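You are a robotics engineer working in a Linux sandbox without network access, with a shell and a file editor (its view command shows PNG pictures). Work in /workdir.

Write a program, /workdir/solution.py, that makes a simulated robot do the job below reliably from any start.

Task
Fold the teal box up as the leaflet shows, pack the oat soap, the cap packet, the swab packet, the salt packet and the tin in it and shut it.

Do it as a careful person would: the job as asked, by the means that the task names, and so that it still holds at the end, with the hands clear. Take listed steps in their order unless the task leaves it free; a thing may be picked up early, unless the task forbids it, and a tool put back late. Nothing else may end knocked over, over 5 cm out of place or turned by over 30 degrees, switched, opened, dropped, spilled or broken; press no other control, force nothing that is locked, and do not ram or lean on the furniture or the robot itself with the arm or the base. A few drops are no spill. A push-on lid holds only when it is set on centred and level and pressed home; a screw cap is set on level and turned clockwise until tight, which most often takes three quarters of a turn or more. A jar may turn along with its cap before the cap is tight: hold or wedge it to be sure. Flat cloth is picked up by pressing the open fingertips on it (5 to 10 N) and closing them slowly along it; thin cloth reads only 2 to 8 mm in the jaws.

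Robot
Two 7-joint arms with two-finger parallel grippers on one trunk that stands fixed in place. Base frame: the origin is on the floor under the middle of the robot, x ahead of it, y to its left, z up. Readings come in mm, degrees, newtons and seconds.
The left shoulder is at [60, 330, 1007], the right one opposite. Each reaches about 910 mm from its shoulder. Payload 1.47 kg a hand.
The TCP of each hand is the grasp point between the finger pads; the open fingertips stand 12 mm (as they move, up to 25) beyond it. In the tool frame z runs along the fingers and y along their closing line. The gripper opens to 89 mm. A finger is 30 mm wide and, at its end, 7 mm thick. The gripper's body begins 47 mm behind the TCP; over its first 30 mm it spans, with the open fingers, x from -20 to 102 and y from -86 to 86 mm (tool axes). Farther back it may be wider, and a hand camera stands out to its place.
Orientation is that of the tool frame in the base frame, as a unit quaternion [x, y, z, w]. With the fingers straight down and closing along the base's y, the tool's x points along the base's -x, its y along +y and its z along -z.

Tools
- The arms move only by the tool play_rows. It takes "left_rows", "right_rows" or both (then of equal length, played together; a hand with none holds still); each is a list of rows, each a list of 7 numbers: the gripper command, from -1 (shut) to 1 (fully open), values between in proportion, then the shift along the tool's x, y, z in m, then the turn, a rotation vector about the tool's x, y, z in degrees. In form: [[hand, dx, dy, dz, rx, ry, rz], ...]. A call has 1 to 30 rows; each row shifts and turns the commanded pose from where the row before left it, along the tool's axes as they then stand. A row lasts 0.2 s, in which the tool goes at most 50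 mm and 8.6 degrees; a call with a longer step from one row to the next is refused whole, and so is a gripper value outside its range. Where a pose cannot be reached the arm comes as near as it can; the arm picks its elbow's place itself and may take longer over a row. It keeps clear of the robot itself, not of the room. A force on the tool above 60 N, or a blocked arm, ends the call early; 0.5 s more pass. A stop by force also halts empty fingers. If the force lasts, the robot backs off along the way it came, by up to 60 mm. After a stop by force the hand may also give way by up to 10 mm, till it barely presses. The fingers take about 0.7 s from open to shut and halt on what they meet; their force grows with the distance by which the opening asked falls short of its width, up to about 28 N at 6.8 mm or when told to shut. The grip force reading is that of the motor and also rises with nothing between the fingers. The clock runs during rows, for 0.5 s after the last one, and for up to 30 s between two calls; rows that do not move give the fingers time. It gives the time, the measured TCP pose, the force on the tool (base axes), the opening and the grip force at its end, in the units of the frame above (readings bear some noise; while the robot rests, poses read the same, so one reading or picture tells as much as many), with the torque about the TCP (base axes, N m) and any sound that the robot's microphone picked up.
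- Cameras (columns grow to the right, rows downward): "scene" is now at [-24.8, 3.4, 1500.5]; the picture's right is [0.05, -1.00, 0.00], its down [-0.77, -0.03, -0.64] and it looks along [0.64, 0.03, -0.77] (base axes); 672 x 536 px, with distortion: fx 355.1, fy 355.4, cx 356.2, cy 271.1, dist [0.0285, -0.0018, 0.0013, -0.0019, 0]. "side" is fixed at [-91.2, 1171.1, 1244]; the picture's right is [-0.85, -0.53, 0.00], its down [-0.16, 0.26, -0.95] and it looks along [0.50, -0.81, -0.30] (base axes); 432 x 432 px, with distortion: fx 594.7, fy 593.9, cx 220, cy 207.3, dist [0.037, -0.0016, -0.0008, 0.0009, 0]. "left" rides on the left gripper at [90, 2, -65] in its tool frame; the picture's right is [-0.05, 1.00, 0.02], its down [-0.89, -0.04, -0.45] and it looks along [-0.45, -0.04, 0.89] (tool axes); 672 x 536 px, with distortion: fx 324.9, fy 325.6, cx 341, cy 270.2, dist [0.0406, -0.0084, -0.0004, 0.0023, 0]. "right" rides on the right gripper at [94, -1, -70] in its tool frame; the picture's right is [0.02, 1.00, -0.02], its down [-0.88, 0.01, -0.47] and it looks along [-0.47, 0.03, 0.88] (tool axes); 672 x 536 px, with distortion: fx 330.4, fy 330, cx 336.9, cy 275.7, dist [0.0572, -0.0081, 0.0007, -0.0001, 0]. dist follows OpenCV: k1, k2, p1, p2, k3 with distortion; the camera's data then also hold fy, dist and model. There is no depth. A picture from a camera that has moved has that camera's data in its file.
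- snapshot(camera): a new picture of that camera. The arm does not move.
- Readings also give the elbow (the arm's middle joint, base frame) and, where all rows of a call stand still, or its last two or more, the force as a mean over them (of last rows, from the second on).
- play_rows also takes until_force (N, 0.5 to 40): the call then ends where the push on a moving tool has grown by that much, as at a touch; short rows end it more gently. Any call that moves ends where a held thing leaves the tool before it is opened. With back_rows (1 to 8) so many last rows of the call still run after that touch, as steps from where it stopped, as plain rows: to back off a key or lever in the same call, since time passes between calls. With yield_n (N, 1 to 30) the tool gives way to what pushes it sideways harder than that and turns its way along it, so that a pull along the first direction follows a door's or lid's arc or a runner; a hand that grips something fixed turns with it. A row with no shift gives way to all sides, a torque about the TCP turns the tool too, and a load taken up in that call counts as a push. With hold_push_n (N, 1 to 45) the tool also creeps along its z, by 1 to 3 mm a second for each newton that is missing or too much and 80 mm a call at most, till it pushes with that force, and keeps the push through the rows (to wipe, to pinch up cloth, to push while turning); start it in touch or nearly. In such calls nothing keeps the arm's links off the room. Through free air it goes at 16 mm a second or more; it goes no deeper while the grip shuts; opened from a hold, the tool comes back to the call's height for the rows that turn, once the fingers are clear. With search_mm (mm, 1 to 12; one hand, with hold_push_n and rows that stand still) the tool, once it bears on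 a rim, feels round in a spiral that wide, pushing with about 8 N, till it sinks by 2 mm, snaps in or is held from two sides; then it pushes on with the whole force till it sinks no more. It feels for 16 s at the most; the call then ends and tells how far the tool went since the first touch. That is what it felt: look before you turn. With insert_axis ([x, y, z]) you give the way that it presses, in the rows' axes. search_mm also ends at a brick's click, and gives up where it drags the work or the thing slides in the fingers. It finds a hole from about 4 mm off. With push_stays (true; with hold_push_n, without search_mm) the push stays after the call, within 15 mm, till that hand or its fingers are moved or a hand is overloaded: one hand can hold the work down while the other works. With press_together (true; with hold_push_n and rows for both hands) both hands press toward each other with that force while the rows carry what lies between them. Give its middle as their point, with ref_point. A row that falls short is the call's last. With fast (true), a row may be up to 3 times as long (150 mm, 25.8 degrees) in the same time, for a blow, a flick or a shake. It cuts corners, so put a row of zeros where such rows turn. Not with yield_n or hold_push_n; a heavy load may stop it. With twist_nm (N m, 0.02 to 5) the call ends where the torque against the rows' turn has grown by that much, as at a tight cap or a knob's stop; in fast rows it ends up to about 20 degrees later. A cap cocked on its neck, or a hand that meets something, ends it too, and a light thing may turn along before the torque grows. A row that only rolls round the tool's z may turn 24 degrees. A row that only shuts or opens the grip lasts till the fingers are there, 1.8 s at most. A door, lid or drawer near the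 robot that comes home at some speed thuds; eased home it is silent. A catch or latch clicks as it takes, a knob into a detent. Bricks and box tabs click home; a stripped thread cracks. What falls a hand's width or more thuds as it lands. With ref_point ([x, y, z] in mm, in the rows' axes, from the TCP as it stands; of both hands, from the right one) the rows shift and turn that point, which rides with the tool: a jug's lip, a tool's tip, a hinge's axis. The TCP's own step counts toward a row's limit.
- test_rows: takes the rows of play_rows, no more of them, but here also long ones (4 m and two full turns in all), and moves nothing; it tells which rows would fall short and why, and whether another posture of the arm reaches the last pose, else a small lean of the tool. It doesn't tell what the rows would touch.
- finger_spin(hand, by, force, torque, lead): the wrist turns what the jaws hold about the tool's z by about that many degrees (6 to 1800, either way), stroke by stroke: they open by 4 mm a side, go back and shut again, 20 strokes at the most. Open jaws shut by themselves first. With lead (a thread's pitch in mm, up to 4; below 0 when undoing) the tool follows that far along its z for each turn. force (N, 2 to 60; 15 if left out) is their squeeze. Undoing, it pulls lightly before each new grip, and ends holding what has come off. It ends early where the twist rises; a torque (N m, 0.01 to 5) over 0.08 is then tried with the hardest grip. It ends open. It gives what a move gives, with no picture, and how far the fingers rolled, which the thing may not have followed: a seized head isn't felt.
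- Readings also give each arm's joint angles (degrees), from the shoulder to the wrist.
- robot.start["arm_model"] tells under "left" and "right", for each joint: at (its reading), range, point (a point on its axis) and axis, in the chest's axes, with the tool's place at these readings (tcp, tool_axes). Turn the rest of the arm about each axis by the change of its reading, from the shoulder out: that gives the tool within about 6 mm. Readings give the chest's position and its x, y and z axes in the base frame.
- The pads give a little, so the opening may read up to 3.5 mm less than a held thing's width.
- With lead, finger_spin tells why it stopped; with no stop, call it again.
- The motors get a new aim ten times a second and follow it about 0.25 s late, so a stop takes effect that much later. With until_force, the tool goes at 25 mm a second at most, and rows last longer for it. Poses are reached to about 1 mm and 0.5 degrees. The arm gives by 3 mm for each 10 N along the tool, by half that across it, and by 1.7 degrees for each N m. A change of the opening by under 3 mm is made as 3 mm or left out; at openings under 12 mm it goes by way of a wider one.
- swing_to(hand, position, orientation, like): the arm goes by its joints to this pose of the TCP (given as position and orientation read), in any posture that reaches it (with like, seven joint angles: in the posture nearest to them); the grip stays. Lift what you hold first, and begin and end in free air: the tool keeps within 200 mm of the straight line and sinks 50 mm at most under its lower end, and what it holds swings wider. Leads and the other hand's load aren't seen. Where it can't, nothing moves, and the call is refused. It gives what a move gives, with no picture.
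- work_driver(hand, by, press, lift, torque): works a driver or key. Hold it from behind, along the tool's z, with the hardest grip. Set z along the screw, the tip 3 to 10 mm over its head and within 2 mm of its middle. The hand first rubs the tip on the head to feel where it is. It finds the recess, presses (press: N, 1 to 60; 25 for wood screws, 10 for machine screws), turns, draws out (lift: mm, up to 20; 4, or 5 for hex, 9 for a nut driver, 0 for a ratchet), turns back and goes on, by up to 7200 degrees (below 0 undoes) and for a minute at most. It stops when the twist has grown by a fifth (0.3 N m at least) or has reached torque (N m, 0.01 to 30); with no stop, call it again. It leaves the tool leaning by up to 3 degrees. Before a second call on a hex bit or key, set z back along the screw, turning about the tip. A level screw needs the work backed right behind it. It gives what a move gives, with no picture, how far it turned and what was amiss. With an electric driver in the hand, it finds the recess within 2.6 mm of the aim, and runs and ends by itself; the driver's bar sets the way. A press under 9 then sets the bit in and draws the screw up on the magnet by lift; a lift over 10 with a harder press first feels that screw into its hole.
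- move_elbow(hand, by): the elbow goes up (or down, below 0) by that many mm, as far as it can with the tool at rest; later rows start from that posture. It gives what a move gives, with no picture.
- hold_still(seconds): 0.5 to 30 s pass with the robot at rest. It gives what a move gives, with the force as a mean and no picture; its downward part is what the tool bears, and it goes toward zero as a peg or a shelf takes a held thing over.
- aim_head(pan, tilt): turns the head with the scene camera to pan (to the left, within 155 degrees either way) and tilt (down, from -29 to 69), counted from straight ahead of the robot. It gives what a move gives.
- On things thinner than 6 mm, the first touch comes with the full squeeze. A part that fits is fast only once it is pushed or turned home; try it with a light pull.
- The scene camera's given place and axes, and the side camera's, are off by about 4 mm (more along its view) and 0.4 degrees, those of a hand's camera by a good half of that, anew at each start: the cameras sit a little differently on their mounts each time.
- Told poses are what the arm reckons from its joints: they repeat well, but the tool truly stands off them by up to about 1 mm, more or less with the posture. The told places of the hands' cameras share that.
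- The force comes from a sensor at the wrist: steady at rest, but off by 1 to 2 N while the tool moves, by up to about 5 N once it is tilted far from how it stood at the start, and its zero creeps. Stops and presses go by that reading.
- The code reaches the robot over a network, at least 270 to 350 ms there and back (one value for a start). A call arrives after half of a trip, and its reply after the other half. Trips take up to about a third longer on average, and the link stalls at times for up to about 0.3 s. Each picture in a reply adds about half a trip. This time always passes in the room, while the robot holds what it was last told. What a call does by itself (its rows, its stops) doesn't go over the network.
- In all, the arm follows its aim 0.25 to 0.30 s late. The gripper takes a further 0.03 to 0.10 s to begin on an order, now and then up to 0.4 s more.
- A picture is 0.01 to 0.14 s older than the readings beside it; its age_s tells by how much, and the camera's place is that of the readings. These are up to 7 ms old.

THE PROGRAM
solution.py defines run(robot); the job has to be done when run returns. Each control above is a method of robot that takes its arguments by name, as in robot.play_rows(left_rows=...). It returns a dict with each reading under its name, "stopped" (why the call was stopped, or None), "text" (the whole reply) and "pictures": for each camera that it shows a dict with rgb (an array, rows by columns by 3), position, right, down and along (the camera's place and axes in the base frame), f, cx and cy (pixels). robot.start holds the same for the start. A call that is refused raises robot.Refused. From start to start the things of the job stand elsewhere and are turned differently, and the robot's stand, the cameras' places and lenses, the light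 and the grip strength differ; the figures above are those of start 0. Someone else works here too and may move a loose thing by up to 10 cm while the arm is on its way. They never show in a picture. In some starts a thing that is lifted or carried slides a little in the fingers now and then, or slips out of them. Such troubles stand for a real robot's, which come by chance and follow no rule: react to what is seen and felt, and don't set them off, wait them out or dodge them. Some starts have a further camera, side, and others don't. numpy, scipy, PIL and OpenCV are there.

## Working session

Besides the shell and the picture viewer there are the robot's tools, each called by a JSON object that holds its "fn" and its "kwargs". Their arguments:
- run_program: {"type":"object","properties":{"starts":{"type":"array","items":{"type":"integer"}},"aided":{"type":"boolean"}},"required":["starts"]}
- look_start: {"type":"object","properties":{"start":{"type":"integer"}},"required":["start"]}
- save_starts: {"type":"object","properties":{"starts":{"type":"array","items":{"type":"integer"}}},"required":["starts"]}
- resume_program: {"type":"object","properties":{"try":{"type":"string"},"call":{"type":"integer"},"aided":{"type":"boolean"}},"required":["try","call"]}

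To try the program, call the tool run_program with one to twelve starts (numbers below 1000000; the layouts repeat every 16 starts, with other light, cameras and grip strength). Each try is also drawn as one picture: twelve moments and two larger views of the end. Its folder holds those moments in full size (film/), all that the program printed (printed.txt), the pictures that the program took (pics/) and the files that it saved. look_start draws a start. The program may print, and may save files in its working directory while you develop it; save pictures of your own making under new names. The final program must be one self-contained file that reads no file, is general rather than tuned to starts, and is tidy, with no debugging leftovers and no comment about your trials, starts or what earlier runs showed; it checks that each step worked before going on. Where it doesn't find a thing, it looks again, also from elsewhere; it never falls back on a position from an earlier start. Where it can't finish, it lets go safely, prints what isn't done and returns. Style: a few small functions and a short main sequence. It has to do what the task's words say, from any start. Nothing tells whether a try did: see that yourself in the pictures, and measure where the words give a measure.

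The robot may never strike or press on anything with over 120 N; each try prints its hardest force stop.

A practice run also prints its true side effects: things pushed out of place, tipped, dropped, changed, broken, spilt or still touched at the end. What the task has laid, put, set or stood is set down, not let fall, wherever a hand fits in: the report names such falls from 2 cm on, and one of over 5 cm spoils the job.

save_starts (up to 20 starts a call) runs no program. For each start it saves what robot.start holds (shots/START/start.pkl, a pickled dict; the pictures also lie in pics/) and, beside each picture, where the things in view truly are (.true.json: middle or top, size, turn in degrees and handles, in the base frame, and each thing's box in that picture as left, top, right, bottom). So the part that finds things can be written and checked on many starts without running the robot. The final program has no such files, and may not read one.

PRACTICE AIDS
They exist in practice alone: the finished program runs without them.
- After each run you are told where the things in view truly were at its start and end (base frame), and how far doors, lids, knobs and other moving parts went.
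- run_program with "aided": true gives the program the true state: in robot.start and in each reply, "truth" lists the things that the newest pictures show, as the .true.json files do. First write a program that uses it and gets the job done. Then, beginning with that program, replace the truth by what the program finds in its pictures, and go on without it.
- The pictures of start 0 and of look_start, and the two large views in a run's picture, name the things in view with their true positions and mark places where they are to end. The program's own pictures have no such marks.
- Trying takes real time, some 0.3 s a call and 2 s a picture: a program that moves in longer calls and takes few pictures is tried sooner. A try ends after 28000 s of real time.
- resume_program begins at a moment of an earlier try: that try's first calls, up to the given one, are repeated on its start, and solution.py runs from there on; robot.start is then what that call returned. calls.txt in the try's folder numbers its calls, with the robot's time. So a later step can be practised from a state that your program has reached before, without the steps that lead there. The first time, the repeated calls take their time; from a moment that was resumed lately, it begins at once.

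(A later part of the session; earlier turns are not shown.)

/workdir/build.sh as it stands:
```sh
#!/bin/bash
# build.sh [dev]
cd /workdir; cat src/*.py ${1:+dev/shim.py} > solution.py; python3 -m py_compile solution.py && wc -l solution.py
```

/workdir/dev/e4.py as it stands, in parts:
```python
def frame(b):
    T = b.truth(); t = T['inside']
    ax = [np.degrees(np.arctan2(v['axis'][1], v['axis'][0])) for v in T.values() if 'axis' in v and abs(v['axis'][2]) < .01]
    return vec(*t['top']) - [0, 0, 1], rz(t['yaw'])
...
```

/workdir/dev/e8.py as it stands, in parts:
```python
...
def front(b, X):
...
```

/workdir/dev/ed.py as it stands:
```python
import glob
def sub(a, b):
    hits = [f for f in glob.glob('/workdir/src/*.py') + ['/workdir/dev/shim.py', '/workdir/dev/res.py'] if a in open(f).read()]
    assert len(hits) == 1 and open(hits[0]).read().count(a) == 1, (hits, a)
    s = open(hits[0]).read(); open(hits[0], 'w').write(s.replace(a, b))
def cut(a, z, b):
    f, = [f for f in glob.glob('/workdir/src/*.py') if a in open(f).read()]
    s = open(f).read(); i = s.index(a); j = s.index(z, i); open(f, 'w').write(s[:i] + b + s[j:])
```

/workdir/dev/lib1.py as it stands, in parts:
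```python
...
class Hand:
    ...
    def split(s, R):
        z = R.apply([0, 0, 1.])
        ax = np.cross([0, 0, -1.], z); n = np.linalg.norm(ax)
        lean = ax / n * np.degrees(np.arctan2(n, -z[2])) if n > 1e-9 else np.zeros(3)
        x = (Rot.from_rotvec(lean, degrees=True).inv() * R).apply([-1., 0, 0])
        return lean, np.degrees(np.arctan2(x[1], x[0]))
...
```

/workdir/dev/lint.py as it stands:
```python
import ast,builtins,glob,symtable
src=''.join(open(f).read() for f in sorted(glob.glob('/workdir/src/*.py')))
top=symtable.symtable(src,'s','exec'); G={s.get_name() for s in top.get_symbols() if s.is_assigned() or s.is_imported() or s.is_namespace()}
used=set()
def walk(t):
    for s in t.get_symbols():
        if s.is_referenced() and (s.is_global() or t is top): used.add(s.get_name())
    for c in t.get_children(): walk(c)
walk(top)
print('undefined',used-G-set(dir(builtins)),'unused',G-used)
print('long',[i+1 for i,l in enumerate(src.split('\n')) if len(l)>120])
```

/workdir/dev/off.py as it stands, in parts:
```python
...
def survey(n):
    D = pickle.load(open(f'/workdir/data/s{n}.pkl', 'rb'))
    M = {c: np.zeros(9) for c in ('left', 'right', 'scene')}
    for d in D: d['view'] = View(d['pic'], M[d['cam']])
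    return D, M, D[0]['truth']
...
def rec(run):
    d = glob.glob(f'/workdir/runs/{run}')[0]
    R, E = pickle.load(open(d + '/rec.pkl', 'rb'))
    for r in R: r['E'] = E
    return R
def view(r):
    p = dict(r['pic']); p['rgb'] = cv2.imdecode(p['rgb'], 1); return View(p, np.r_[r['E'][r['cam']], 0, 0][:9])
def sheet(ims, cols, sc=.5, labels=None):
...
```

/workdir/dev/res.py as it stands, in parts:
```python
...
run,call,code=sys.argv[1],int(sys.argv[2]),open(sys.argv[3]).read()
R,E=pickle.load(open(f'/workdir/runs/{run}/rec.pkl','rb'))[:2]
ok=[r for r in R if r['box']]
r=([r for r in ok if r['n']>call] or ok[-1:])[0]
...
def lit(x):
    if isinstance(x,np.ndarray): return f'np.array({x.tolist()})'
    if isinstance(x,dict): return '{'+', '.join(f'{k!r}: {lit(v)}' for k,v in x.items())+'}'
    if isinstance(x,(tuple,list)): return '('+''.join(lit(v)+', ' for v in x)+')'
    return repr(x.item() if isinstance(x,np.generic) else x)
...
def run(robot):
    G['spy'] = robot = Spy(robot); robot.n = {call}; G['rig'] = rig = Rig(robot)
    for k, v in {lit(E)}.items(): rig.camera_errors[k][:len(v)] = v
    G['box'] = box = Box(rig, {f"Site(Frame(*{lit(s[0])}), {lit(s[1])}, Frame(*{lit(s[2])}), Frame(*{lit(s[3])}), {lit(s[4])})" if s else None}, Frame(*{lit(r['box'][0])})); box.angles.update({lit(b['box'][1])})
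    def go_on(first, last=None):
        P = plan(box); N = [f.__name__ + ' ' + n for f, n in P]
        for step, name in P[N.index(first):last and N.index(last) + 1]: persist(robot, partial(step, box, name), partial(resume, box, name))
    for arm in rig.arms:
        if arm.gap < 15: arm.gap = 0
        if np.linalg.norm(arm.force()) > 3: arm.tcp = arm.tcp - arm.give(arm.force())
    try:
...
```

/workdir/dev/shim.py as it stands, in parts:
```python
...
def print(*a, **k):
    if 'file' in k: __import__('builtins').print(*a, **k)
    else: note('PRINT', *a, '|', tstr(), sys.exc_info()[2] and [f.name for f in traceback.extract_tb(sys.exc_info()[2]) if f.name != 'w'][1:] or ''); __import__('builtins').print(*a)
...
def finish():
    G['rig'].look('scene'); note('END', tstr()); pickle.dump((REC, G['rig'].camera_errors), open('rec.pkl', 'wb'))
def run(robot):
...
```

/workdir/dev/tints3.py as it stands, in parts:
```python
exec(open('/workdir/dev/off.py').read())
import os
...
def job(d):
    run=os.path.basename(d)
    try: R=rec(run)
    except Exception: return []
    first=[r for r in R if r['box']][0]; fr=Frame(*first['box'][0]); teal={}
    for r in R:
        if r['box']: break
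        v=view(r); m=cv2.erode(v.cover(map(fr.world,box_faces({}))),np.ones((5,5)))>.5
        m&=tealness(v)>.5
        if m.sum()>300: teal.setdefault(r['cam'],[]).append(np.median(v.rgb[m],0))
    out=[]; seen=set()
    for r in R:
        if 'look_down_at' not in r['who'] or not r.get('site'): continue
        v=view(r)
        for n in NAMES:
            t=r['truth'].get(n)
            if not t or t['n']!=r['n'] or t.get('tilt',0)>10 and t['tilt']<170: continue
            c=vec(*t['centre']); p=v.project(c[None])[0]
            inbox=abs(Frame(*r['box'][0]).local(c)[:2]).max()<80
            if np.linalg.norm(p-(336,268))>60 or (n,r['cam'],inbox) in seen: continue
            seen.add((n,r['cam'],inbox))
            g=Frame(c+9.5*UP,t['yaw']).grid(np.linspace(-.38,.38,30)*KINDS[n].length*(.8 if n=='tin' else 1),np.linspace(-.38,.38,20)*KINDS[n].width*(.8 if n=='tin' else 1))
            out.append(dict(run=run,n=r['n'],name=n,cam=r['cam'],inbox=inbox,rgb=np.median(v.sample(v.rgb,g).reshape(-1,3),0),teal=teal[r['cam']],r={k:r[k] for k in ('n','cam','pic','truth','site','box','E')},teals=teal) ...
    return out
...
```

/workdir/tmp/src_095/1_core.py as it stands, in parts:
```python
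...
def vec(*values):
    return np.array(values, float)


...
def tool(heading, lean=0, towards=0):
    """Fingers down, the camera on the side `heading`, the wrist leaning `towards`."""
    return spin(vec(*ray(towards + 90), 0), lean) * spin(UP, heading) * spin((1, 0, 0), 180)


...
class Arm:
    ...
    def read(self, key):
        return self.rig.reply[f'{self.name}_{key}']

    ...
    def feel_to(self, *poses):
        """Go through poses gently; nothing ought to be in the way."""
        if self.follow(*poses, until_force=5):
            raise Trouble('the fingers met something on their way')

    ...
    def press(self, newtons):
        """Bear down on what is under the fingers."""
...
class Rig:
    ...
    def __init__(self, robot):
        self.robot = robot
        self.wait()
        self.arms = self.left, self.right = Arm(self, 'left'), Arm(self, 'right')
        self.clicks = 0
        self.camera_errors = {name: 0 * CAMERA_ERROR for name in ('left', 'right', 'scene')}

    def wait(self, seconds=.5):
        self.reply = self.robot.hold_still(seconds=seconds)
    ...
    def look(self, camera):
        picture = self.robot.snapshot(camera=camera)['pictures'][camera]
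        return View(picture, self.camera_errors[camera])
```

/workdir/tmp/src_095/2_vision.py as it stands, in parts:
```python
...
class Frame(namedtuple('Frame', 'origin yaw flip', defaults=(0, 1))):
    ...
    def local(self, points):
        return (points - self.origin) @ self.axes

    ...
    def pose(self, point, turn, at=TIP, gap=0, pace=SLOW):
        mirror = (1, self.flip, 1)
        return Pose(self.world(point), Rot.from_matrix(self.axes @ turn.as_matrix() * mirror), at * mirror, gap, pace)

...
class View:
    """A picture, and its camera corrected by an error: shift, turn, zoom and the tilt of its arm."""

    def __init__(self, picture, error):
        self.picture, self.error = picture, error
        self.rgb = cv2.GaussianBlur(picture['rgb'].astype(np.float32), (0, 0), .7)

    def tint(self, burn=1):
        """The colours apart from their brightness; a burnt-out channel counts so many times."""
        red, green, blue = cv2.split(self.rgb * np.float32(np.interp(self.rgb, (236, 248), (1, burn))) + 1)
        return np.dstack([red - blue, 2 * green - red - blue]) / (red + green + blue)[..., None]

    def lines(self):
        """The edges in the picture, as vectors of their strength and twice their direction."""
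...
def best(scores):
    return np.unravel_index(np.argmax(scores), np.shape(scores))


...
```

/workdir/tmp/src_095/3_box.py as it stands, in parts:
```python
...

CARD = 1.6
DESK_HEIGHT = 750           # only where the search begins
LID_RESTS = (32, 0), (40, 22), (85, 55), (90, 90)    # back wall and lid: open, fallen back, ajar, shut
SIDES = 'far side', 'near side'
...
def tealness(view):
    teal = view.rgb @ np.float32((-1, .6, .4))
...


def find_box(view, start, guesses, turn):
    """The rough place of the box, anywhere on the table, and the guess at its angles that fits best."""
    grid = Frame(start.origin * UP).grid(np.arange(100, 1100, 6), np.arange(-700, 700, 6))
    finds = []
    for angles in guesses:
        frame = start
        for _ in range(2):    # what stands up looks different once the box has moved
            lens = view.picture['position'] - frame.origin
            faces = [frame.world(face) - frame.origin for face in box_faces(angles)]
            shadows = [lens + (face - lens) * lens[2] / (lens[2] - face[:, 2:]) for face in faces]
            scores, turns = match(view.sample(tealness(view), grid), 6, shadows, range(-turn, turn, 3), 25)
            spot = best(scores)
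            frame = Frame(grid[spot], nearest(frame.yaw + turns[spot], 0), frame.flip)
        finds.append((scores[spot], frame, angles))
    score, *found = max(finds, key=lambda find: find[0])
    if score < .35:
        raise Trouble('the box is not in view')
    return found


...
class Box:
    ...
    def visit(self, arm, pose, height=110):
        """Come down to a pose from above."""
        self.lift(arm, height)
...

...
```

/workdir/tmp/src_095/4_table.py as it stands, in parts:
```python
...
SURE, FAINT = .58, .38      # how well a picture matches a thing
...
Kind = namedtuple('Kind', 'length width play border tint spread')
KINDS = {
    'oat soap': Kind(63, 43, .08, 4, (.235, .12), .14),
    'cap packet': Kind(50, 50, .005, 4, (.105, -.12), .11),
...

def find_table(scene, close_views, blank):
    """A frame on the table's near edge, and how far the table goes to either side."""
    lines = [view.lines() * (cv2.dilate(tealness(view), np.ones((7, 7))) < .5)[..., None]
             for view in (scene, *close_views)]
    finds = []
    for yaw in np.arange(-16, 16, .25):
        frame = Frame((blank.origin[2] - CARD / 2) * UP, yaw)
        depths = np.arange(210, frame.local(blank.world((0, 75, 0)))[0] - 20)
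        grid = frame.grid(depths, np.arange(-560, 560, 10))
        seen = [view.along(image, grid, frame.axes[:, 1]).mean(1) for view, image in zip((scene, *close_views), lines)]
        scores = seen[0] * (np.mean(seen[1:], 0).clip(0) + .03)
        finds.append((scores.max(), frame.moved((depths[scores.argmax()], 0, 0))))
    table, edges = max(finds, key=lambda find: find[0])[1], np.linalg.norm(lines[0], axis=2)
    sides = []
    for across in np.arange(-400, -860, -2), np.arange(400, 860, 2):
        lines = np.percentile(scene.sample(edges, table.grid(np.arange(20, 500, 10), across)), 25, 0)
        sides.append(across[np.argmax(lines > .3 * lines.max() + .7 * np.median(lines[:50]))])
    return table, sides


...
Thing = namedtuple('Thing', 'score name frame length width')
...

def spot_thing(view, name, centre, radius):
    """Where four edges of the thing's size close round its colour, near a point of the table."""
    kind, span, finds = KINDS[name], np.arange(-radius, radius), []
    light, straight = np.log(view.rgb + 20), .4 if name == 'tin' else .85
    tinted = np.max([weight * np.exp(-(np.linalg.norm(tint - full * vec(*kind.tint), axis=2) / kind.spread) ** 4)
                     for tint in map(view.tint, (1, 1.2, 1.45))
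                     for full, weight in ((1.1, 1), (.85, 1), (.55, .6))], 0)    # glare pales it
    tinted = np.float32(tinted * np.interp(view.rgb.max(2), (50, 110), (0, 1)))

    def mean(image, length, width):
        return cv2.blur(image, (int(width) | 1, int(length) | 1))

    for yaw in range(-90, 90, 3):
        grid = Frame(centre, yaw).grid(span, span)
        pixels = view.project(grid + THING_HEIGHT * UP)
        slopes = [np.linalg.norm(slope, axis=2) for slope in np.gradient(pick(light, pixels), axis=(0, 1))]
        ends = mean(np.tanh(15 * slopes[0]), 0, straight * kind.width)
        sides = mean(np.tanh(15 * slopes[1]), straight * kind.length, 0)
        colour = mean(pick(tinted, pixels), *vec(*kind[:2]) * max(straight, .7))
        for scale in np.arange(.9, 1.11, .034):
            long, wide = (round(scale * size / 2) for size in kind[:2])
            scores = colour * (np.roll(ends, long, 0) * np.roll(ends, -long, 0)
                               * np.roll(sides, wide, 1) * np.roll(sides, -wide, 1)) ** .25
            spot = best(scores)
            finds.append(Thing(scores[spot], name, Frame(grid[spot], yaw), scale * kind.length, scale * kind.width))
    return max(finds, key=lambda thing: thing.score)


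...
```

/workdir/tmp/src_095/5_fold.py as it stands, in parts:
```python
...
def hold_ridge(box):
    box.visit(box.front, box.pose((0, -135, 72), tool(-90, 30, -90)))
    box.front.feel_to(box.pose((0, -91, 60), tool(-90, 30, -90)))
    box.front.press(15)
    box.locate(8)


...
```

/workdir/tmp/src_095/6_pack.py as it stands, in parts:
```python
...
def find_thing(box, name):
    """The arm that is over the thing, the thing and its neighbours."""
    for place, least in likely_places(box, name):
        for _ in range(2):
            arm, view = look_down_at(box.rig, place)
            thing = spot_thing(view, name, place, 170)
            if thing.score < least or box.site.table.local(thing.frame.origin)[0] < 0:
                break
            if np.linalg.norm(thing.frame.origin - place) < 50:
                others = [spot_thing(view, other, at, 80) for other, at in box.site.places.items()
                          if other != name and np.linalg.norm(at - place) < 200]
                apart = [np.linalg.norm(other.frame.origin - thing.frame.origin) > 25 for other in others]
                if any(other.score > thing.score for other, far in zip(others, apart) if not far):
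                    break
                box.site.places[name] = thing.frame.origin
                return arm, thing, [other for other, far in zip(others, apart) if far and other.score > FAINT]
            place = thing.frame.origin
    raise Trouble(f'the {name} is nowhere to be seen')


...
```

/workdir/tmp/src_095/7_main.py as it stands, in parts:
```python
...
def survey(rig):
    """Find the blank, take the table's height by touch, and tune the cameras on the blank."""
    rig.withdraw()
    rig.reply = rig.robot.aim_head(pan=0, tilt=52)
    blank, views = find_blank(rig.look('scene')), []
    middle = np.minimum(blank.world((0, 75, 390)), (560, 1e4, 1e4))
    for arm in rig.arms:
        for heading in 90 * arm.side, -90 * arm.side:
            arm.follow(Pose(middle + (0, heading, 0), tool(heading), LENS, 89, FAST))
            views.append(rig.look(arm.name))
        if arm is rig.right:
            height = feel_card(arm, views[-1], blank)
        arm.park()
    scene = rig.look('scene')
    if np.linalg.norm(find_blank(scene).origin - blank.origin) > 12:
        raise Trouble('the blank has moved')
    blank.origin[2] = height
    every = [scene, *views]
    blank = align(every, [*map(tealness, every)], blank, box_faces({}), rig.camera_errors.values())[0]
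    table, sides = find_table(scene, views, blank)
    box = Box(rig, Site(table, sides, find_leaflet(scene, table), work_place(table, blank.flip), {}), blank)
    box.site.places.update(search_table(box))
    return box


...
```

```bash
cd /workdir && cat > tmp/e.py <<'EOF'
exec(open('/workdir/dev/ed.py').read())
sub("""for name in ('left', 'right', 'scene')}
""", """for name in ('left', 'right', 'scene')}
        self.colour_gains = {name: np.ones(3) for name in self.camera_errors}
""")
sub("return View(picture, self.camera_errors[camera])", "return View(picture, self.camera_errors[camera], self.colour_gains[camera])")
sub('''    """A picture, and its camera corrected by an error: shift, turn, zoom and the tilt of its arm."""

    def __init__(self, picture, error):
        self.picture, self.error = picture, error
''', '''    """A picture, with its camera's error (shift, turn, zoom and the tilt of its arm) and colour gains."""

    def __init__(self, picture, error, gains):
        self.picture, self.error, self.gains = picture, error, gains
''')
sub("red, green, blue = cv2.split(self.rgb * np.float32(np.interp(self.rgb, (236, 248), (1, burn))) + 1)",
    "red, green, blue = cv2.split(self.rgb * np.float32(self.gains * np.interp(self.rgb, (236, 248), (1, burn))) + 1)")
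sub("CARD = 1.6\n", "CARD = 1.6\nTEAL = vec(63, 123, 117)\n")
sub("""    table, sides = find_table(scene, views, blank)
""", """    for view in every:    # only part of the difference is the camera's cast: the card's colour varies too
        view.gains[:] = (TEAL / np.median(view.rgb[tealness(view) > .5], 0)) ** .6
    table, sides = find_table(scene, views, blank)
""")
cut("    'oat soap': Kind(", "}\n\n\ndef find_table", """    'oat soap': Kind(63, 43, .08, 4, (.24, .12), .14),
    'cap packet': Kind(50, 50, .005, 4, (.105, -.12), .11),
    'swab packet': Kind(76, 34, .08, 0, (.025, .005), .11),
    'salt packet': Kind(56, 40, .08, 4, (-.045, -.17), .115),
    'tin': Kind(45, 45, .08, 4, (.39, -.06), .175),
""")
sub('''def spot_thing(view, name, centre, radius):
    """Where four edges of the thing's size close round its colour, near a point of the table."""
''', '''def spot_thing(view, name, centre, radius, rivals=()):
    """Where four edges of the thing's size close round its colour, near a point, and no rival fits better."""
''')
sub("""            spot = best(scores)
            finds.append(Thing(""", """            for rival, near in zip(rivals, claimed):
                scores[near & (scores < rival.score)] = 0
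            spot = best(scores)
            finds.append(Thing(""")
sub("""        for scale in np.arange(.9, 1.11, .034):
""", """        claimed = [np.linalg.norm(grid - rival.frame.origin, axis=2) < 25 for rival in rivals]
        for scale in np.arange(.9, 1.11, .034):
""")
cut("            thing = spot_thing(view, name, place, 170)", "            place = thing.frame.origin\n", """            others = [spot_thing(view, other, at, 80) for other, at in box.site.places.items()
                      if other != name and np.linalg.norm(at - place) < 200]
            thing = spot_thing(view, name, place, 170, others)
            if thing.score < least or box.site.table.local(thing.frame.origin)[0] < 0:
                break
            if np.linalg.norm(thing.frame.origin - place) < 50:
                box.site.places[name] = thing.frame.origin
                return arm, thing, [other for other in others if other.score > FAINT
                                    and np.linalg.norm(other.frame.origin - thing.frame.origin) > 25]
""")
sub('''    box.visit(box.front, box.pose((0, -135, 72), tool(-90, 30, -90)))
    box.front.feel_to(box.pose((0, -91, 60), tool(-90, 30, -90)))
    box.front.press(15)
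''', '''    """Pin the front wall with an edge of the fingers' end that lies almost level across its top."""
    box.visit(box.front, box.pose((0, -82, 66), tool(35, 31, -70)), 125)
    box.front.press(15)
''')
sub("pickle.dump((REC, G['rig'].camera_errors), open('rec.pkl', 'wb'))", "pickle.dump((REC, G['rig'].camera_errors, G['rig'].colour_gains), open('rec.pkl', 'wb'))")
sub("""R,E=pickle.load(open(f'/workdir/runs/{run}/rec.pkl','rb'))[:2]
""", """exec(open('/workdir/dev/off.py').read()); run=sys.argv[1]
R=rec(run); E,GA=R[0]['E'],R[0]['GA']
""")
sub("""rig.camera_errors[k][:len(v)] = v
""", """rig.camera_errors[k][:len(v)] = v
    for k, v in {lit(GA)}.items(): rig.colour_gains[k][:] = v
""")
EOF
python3 tmp/e.py; python3 - <<'EOF'
s=open('/workdir/dev/off.py').read()
s=s.replace("View(d['pic'], M[d['cam']])","View(d['pic'], M[d['cam']], np.ones(3))")
s=s.replace("""    R, E = pickle.load(open(d + '/rec.pkl', 'rb'))
    for r in R: r['E'] = E
""","""    R, E, *GA = pickle.load(open(d + '/rec.pkl', 'rb')); GA = GA[0] if GA else {}
    for r in R: r['E'] = E; r['GA'] = GA
    if not GA:
        for r in [r for r in R if not r['box']]:
            v = view(r); GA[r['cam']] = (TEAL / np.median(v.rgb[tealness(v) > .5], 0)) ** .6
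""")
s=s.replace("np.r_[r['E'][r['cam']], 0, 0][:9])","np.r_[r['E'][r['cam']], 0, 0][:9], r.get('GA', {}).get(r['cam'], np.ones(3)))")
open('/workdir/dev/off.py','w').write(s)
s=open('/workdir/dev/tints3.py').read().replace("'box','E')}","'box','E','GA')}"); open('/workdir/dev/tints3.py','w').write(s)
EOF
./build.sh; python3 dev/lint.py; python3 dev/tints3.py 071 076 078 080 081 086 089 090 093 094 096; cat > dev/cross.py <<'EOF'
# own score vs. the best other kind's score on the same spot
exec(open('/workdir/dev/off.py').read())
from multiprocessing import Pool
cv2.setNumThreads(1)
D=pickle.load(open('/workdir/tmp/tints3.pkl','rb'))
def job(i):
    d=D[i]; r=d['r']; v=view(r); c=vec(*r['truth'][d['name']]['centre'][:2],r['site'][0][0][2])
    if sys.argv[1]=='0': v.gains=np.ones(3)
    own=spot_thing(v,d['name'],c,50); err=np.linalg.norm(own.frame.origin-c)
    riv={'cap packet':('salt packet','tin','swab packet'),'salt packet':('cap packet',),'oat soap':('tin',),'tin':('oat soap',),'swab packet':()}[d['name']]
    o=max([(spot_thing(v,n,c,50).score,n[:4]) for n in riv],default=(0,''))
    return (round(float(own.score),2),round(float(o[0]),2),o[1],d['name'][:4],d['run'],d['n'],round(float(err),1))
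O=Pool(2).map(job,range(len(D)))
print('lowest own'); [print(' ',o) for o in sorted(O)[:7]]
print('lowest margin'); [print(' ',o) for o in sorted(O,key=lambda o:o[0]-o[1])[:8]]
print('largest err'); [print(' ',o) for o in sorted(O,key=lambda o:-o[-1])[:3]]
EOF
time python3 dev/cross.py 1
```

```text
1437 solution.py
undefined set() unused {'mirrored', 'run'}
long []
741 84
lowest own
  (0.73, 0.29, 'cap ', 'salt', '076_start214', 93, 1.0)
  (0.74, 0.27, 'tin', 'oat ', '086_start304', 85, 1.4)
  (0.76, 0.3, 'tin', 'oat ', '089_start402', 75, 4.2)
  (0.78, 0.61, 'tin', 'oat ', '071_start207', 57, 2.0)
  (0.79, 0.07, 'oat ', 'tin', '080_start253', 48, 1.4)
  (0.79, 0.31, 'cap ', 'salt', '078_start217', 120, 1.0)
  (0.81, 0.34, 'tin', 'oat ', '078_start217', 120, 2.2)
lowest margin
  (0.78, 0.61, 'tin', 'oat ', '071_start207', 57, 2.0)
  (0.87, 0.63, 'tin', 'oat ', '080_start241', 42, 1.4)
  (0.94, 0.68, 'tin', 'oat ', '090_start412', 85, 1.0)
  (0.93, 0.67, 'tin', 'oat ', '076_start214', 29, 3.6)
  (1.0, 0.74, 'tin', 'oat ', '089_start406', 648, 1.4)
  (0.92, 0.65, 'tin', 'oat ', '076_start213', 86, 1.0)
  (0.92, 0.65, 'tin', 'oat ', '076_start216', 60, 2.0)
  (0.89, 0.62, 'swab', 'cap ', '078_start220', 29, 1.4)
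largest err
  (0.94, 0.35, 'tin', 'oat ', '089_start310', 73, 5.0)
  (0.92, 0.4, 'tin', 'cap ', '076_start214', 43, 4.2)
  (1.0, 0.72, 'tin', 'oat ', '089_start400', 706, 4.2)
real	3m9.777s
user	6m1.933s
sys	0m12.455s
```

```bash
cd /workdir && wc -l src/*.py && ls
```

```text
  269 src/1_core.py
  151 src/2_vision.py
  191 src/3_box.py
  119 src/4_table.py
  343 src/5_fold.py
  263 src/6_pack.py
  101 src/7_main.py
 1437 total
__pycache__
build.sh
data
dev
pics
runs
shots
solution.py
src
start0
tmp
```

```bash
cd /workdir && cat src/5_fold.py
```

```text
# ---------------------------------------------------------------- folding

def slope(out, angle):
    """The direction of a panel that points `out` when flat, folded up by an angle."""
    return vec(*ray(out) * ray(angle)[0], ray(angle)[1])


def between(start, goal):
    return [start._replace(origin=start.origin + f * (goal.origin - start.origin),
                           yaw=start.yaw + f * (goal.yaw - start.yaw)) for f in np.linspace(0, 1, 15)]


def draw_near(box, name, slack=7):
    """Drag the box to the station by a side that stands."""
    def grip(frame, gap=0):
        return frame.pose((84.5 * np.sign(PANELS[name].hinge[0]), 30, 30), tool(90), gap=gap)

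    arm, station, ends = box.front, box.site.station, vec((0, -150, 0), (0, 310, 0))
    box.overlook()
    for _ in range(4):
        if np.all(abs(station.local(box.frame.world(ends)) - ends) < vec(1, 3, 1) * slack):
            return
        box.stand_by(box.rear)
        box.visit(arm, grip(box.frame, 36))
        arm.follow(grip(box.frame), dwell=1)
        arm.follow(*map(grip, between(box.frame, station)))
        arm.follow(grip(station, 36), dwell=.6)
        box.frame = station
        box.overlook()
    raise Trouble('the box does not follow the hand')


def look_over(box, _):
    """See that the box has not strayed from the station, if it has a side to be dragged by."""
    side = max(SIDES, key=box.angles.get)
    if box.angles[side] > 70 and box.angles['lid'] < 12:
        draw_near(box, side, 18)
    else:
        box.overlook()


def side_on(out, corner):
    """The turn that offers a panel the narrow side of the fingers above this corner."""
    return tool(out if corner is HEEL else out + 180, 3, out + 180)


def catch_edge(arm, outward):
    """Slide the fingers along the table until they push against the card's edge."""
    arm.follow(arm.moved(-5 * UP, pace=3))
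    for _ in range(2):
        if arm.force()[2] < 2.5:
            arm.follow(arm.moved(-arm.give(4 * UP) - .5 * UP, pace=3))
    down = 4.5 if arm.force()[2] >= 2.5 else 0    # no table lies under an overhanging edge
    for _ in range(8):
        arm.bear(9.5 * outward + down * UP)
        if arm.force() @ outward - arm.force()[2] > 7.5 - down:
            return
    raise Trouble('the fingers did not catch the edge of the card')


def prise(box, arm, hinge, out, length, corner):
    """Rub a flat panel up by its edge: first a little, which gives a better hold, then far."""
    def rub(a):
        along, across = (box.frame.axes @ slope(out, a + quarter) for quarter in (0, 90))
        push = np.interp(a, (25, 66), (10, 7)) * along - across
        return arm.moved(pivot + length * along - arm.give(push) - arm.tcp)

    def beside(a, clear=14):
        return box.pose(hinge + (length + clear) * slope(out, a), side_on(out, corner), corner)

    box.visit(arm, beside(3, 9))
    outward = box.frame.axes @ slope(out, 0)
    for angle in 17, 66:
        catch_edge(arm, outward)
        pivot = arm.tcp + arm.give(arm.force()) - length * outward
        hinge = hinge + ((arm.where(corner) - box.frame.world(hinge)) @ outward - length) * slope(out, 0)
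        arm.follow(*map(rub, (0, 3, *steps(7, angle, 7))), dwell=.6)
        arm.follow(*map(beside, steps(angle, 8, 25)), beside(3, 5))


def push_over(box, arm, hinge, out, length, corner, angle, dwell):
    """Fold a half raised panel on from outside, far enough to make up for its springing back."""
    def pose(a, clear=0):
        reach = length * slope(out, a) - 14 * UP if a <= 90 else (length - 14) * slope(out, a) + 1.5 * UP
        return box.pose(hinge + reach + clear * slope(out, 0), side_on(out, corner), corner)

    arm.follow(pose(22, 16), *map(pose, steps(22, angle, 8)), dwell=dwell)
    arm.follow(*map(pose, steps(angle, .43 * angle, 12)))


# Where the card is pinned, where along the crease it is prised and pushed, how far, and where it is to rest.
FOLDS = {
    'near side': ((52, 55), 50, -20, 158, 90),
    'far side': ((-52, 55), 50, -20, 158, 90),
    'far wing': ((-55, 236), 242, 279, 166, 97),
    'near wing': ((50, 236), 242, 279, 166, 97),
    'flap': ((0, 228), 0, 0, 94, 50),
}


def fold_up(box, name):
    part, ((across, pinned), prised, pushed, angle, rest) = PANELS[name], FOLDS[name]
    corner, dwell = (HEEL, 1) if name == 'flap' else (TOE, 4.5)
    end = -1 if 'side' in name else 1
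    if end < 0 and (box.frame.axes @ part.hinge)[1] * box.rear.side > 35:    # it faces the rear arm
        end, pinned, prised, pushed = 1, -pinned, -prised, -pushed
    worker, helper = (box.rear, box.front)[::end]
    hinge = part.hinge + (0, pushed, 0)
    box.stand_by(worker, {0: -125 * end, 90: 90, 180: 0}[part.out])
    box.pin(helper, across, pinned)
    if box.angles[name] < 22:
        prise(box, worker, part.hinge + (0, prised, 0), part.out, part.length, corner)
        box.angles[name] = 32
        box.locate(15, np.inf)
    else:
        box.visit(worker, box.pose(hinge + 68 * slope(part.out, 0) + 8 * UP, side_on(part.out, corner), corner))
    push_over(box, worker, hinge, part.out, part.length, corner, angle + box.overfold[name], dwell)
    box.angles.update({ear: -20 for ear in PANELS if PANELS[ear].parent == name})    # the floor bends them back
    box.check(worker, name, rest)


def touch_up(box, name):
    if box.measure(name, box.overlook()) < FOLDS[name][-1] - 9:
        fold_up(box, name)


def fold_in(box, name):
    """Sweep an ear inward, low and near its tip so that its side wall stays up."""
    def pose(a, clear=0):
        along, inward = ray(a)
        reach = (side * (.6 - 43 * inward + 8 * np.clip(4 * along, -1, 1) + clear), end * (43 * along + 15), 9)
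        return box.pose(part.hinge + reach, tool(part.out))

    if box.angles[name] > 80:    # a second look has found it in
        return
    part = PANELS[name]
    side, end = np.sign(part.hinge[:2])
    worker, helper = (box.rear, box.front)[::int(end)]
    if helper.force()[2] < 15:
        box.stand_by(worker)
        box.pin(helper, 0, -45 * end, 22)
    for angle in 155 + 3 * end + box.overfold[name] + vec(0, 10):
        box.visit(worker, pose(0, 52))
        worker.follow(*map(pose, steps(0, angle, 12)), dwell=2.4)
        worker.follow(*map(pose, steps(angle, 55, 15)), box.pose((0, 155 * end, 60), tool(part.out), pace=25))
        box.check(worker, name, 87, 12)
        if 'back' in name or box.angles[name] > 86:    # the front wall would catch on an ear that juts out
            return


def square_up(box, name):
    """Stand a side upright again after its ears have pulled it outward."""
    side = np.sign(PANELS[name].hinge[0])
    away, upright, clear = (box.pose((x * side, 40, 30), tool(90, 15, 90)) for x in (135, 90, 101))
    if box.front.force()[2] < 15:
        box.pin(box.front, 0, -45, 22)
    box.visit(box.rear, away)
    box.rear.follow(upright, dwell=.4)
    box.rear.follow(clear)
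    box.check(box.rear, name, 90)


def over_front(box, way):
    """Poses over the front panels, from (y, z, lean) of the fingers' leading edge."""
    return [box.pose((0, y, z), tool(-90, lean, -90), HEEL, pace=7) for y, z, lean in way]


def pin_for_front(box):
    if box.rear.force()[2] < 15:
        box.stand_by(box.front)
        box.pin(box.rear, 0, 55, 25)


def wedge_up(box, name):
    """Prise the inner wall up, then get under it and drive the front wall up with it."""
    wedge = (-210, 13, 24), (-172, 13, 24), (-161, 34, 28), (-138, 60, 28), (-108, 73, 28), (-81, 74, 25), (-66, 71, 15)
    pin_for_front(box)
    if sum(map(box.angles.get, creases(name))) < 20:
        prise(box, box.front, vec(0, -146, 0), -90, 51.5, HEEL)
    else:
        box.visit(box.front, *over_front(box, wedge[:1]))
    box.front.follow(*over_front(box, wedge), dwell=1)
    box.front.follow(*over_front(box, [(-90, 85, 20), (-160, 80, 20)]))
    box.angles.update({'wall top': 0, name: 29})
    box.check(box.front, 'front wall', 44, 15)


def crease(box, name):
    """Press on the ridge, and towards the ears, until the narrow top of the double wall lies over."""
    def bear(newtons, drag, dwell):
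        arm.bear(newtons * box.frame.axes @ (0, -drag, 1), dwell)
        if box.frame.local(arm.where())[1] > -72:
            box.angles.update(dict.fromkeys(SIDES, 75))
            raise Trouble('the front wall has passed the sides')

    way = (-145, 56, 20), (-128, 57, 20), (-103, 67, 20), (-80, 67, 15), (-76, 60.5, 2)
    arm = box.front
    for side in SIDES:
        if box.angles[side] < 80:
            square_up(box, side)
    pin_for_front(box)
    box.visit(arm, *over_front(box, [(-160, 60, 20)]))
    arm.follow(*over_front(box, way))
    for newtons in 9, 12, 22, 28:
        bear(newtons, .42, .4)
    for _ in range(8):
        ridge = arm.where()[2]
        bear(36, .3, 4)
        if arm.where()[2] > ridge - .25:
            break
    if not 51 < box.frame.local(arm.where())[2] < 56.5:
        raise Trouble(f'the {name} did not give way')
    box.angles.update({name: 52, 'inner wall': 25})
    box.check(arm, 'front wall', 50, 15)


def roll_over(box, name):
    """Close the open jaws over the double wall, which rolls the inner wall down, and press its tabs home."""
    def pose(wall, depth, lean, gap):
        point = PANELS['front wall'].hinge + (54 - depth) * slope(-90, wall) + slope(-90, wall - 90)
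        return box.pose(point, tool(0, lean, -90), vec(0, max(gap, 6) / 2, finger_length(gap)), gap)

    def close(rows, dwell=0):    # a panel that snaps away from a finger passes for a slip
        box.rig.follow({arm: [pose(*row) for row in rows], box.rear: [pin]}, dwell, heed_slips=False)

    def press_home(*forces):
        for newtons in forces:
            if not box.rig.clicks:
                arm.bear(newtons * UP, dwell=2)

    way = (30, 0, 40, 80), (55, 12, 45, 80), (88, 12, 45, 80), (89, 14, 45, 55), (90, 34, 45, 52), \
        (90, 38, 35, 40), (90, 38, 17, 28), (90, 42, 6, 16), (90, 44, 0, 16)
    pin_for_front(box)
    arm, pin = box.front, box.rear.moved()
    box.visit(arm, pose(*way[0]), 130)
    close(blend(way, 5))
    for _ in range(8):
        if arm.read('finger_gap') > 7:    # the tabs scrape over the floor
            close([(90, 44, 0, 0)], 2.4)
    press_home(20, 30, 36, 40)
    arm.follow(arm.eased()._replace(pace=4))
    arm.follow(arm.moved(gap=24), dwell=.6)
    box.angles.update({'wall top': 90, name: 90})
    box.check(arm, 'front wall', 90)
    box.visit(arm, box.pose((0, -86, 60), tool(-90)))
    press_home(15, 25, 35, 40, 40, 40)
    if not box.rig.clicks:
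        raise Trouble('the tabs did not click home')


def hold_ridge(box):
    """Pin the front wall with an edge of the fingers' end that lies almost level across its top."""
    box.visit(box.front, box.pose((0, -82, 66), tool(35, 31, -70)), 125)
    box.front.press(15)
    box.locate(8)


def behind_lid(box, way):
    """Poses behind the lid, from (angle, distance, lean) about the back wall's crease."""
    return [box.pose(PANELS['back wall'].hinge + distance * slope(90, angle), tool(90, lean, 90), HEEL, pace=14)
            for angle, distance, lean in way]


UNDER_LID = (32, 300, 28), (8, 270, 28), (7, 205, 28), (25, 185, 40), (50, 170, 50), (75, 160, 40)


def swing_up(box, name):
    """Crease the back wall by swinging the lid on its near wing, then push it upright."""
    def grip(angle, gap=0, up=0):
        swing = spin((1, 0, 0), angle)
        return box.pose(PANELS['back wall'].hinge + swing.apply((-78.5, 129, 18 + up)),
                        swing * spin((0, 1, 0), 6) * tool(90, 24, 90), gap=gap)

    arm, start = box.rear, max(box.angles[name], 0)
    box.stand_by(arm)
    hold_ridge(box)
    box.visit(arm, grip(start, 36), 110 + 3 * start)
    arm.follow(grip(start), dwell=1)
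    arm.follow(*map(grip, steps(start, 70, 4)), dwell=2)
    arm.follow(*map(grip, steps(70, 27, 4)))
    arm.follow(grip(27, 36), dwell=1)
    arm.follow(grip(27, 36, 50), *behind_lid(box, [(50, 270, 10), *UNDER_LID, (97, 160, 20)]), dwell=3)
    arm.follow(*behind_lid(box, [(70, 170, 40), (45, 190, 45), (22, 215, 35), (22, 290, 30)]))
    box.angles[name] = 32
    if box.measure(name, box.overlook(np.inf)) < 20:
        raise Trouble(f'the {name} sprang back too far')


def on_lid(angle, along, inside=-1):
    """A point by the lid, which has swung by an angle from lying flat, on the upright back wall."""
    return PANELS['back wall'].hinge + 54 * UP + along * slope(90, angle) + inside * slope(90, angle + 90)


def over_lid(box, angles, along, leans):
    return [box.pose(on_lid(angle, along), tool(90, np.interp(angle, angles, leans), 90), HEEL, pace=8)
            for angle in steps(*angles, 3)]


def tuck_flap(box):
    """The rear fingers' end lies flat on the lid's root, which holds the box and sets the lid's angle.

    The front fingers push the flap's tip past the front wall, and it slides in along them.
    """
    def rock(start, end):
        rear.follow(*[Pose(rear.tcp + rear.turn.apply(TIP), box.pose(UP, tool(90, 180 - angle, 90)).turn)
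                      for angle in steps(start, end, 1)], dwell=1)

    def steer(flap, clear=0):
        tip = on_lid(158, *((166.7, 0) + 46.2 * ray(flap)))
        return box.pose(tip - (0, clear, 13), tool(-90, np.interp(flap, (70, 100), (-8, 2)), -90), HEEL)

    rear, front = box.rear, box.front
    rock(153, 158)
    rear.press(20)
    if box.frame.local(rear.where())[2] < 45:
        raise Trouble('the lid got away from the fingers')
    front.follow(*over_front(box, [(-125, 40, 30), (-157, 82, 30)]))
    front.feel_to(steer(45, 30), *map(steer, steps(45, 100, 5)))
    rock(158, 172)
    front.follow(steer(100, 70))
    rock(172, 179)
    rear.follow(rear.eased(1.2), rear.moved(40 * UP))


def shut(box, name):
    """Push the lid over, with the front fingers as a stop for the box; tuck its flap in and press it down."""
    arm = box.rear
    box.stand_by(arm)
    if box.angles[name] < 80:
        above, stop = over_front(box, [(-122, 80, 30), (-89.5, 35, 30)])
        box.visit(box.front, above)
        box.front.feel_to(stop)
        arm.follow(*behind_lid(box, [*UNDER_LID, (88, 160, 25), (86, 73, 27)]), *over_lid(box, (90, 153), 17, (27, 27)))
        tuck_flap(box)
    arm.follow(*over_lid(box, (160, 181.5), 102, (10, 0)), dwell=3)
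    arm.follow(arm.moved(30 * UP, pace=4))
    box.lift(arm, 200)
    box.angles = dict.fromkeys(PANELS, 90)
    views = box.overlook(np.inf)
    if overflow(views, box.frame, box_faces(box.angles)) > .1 or box.measure(name, views) < 84:
        raise Trouble(f'the {name} sprang open again')
```

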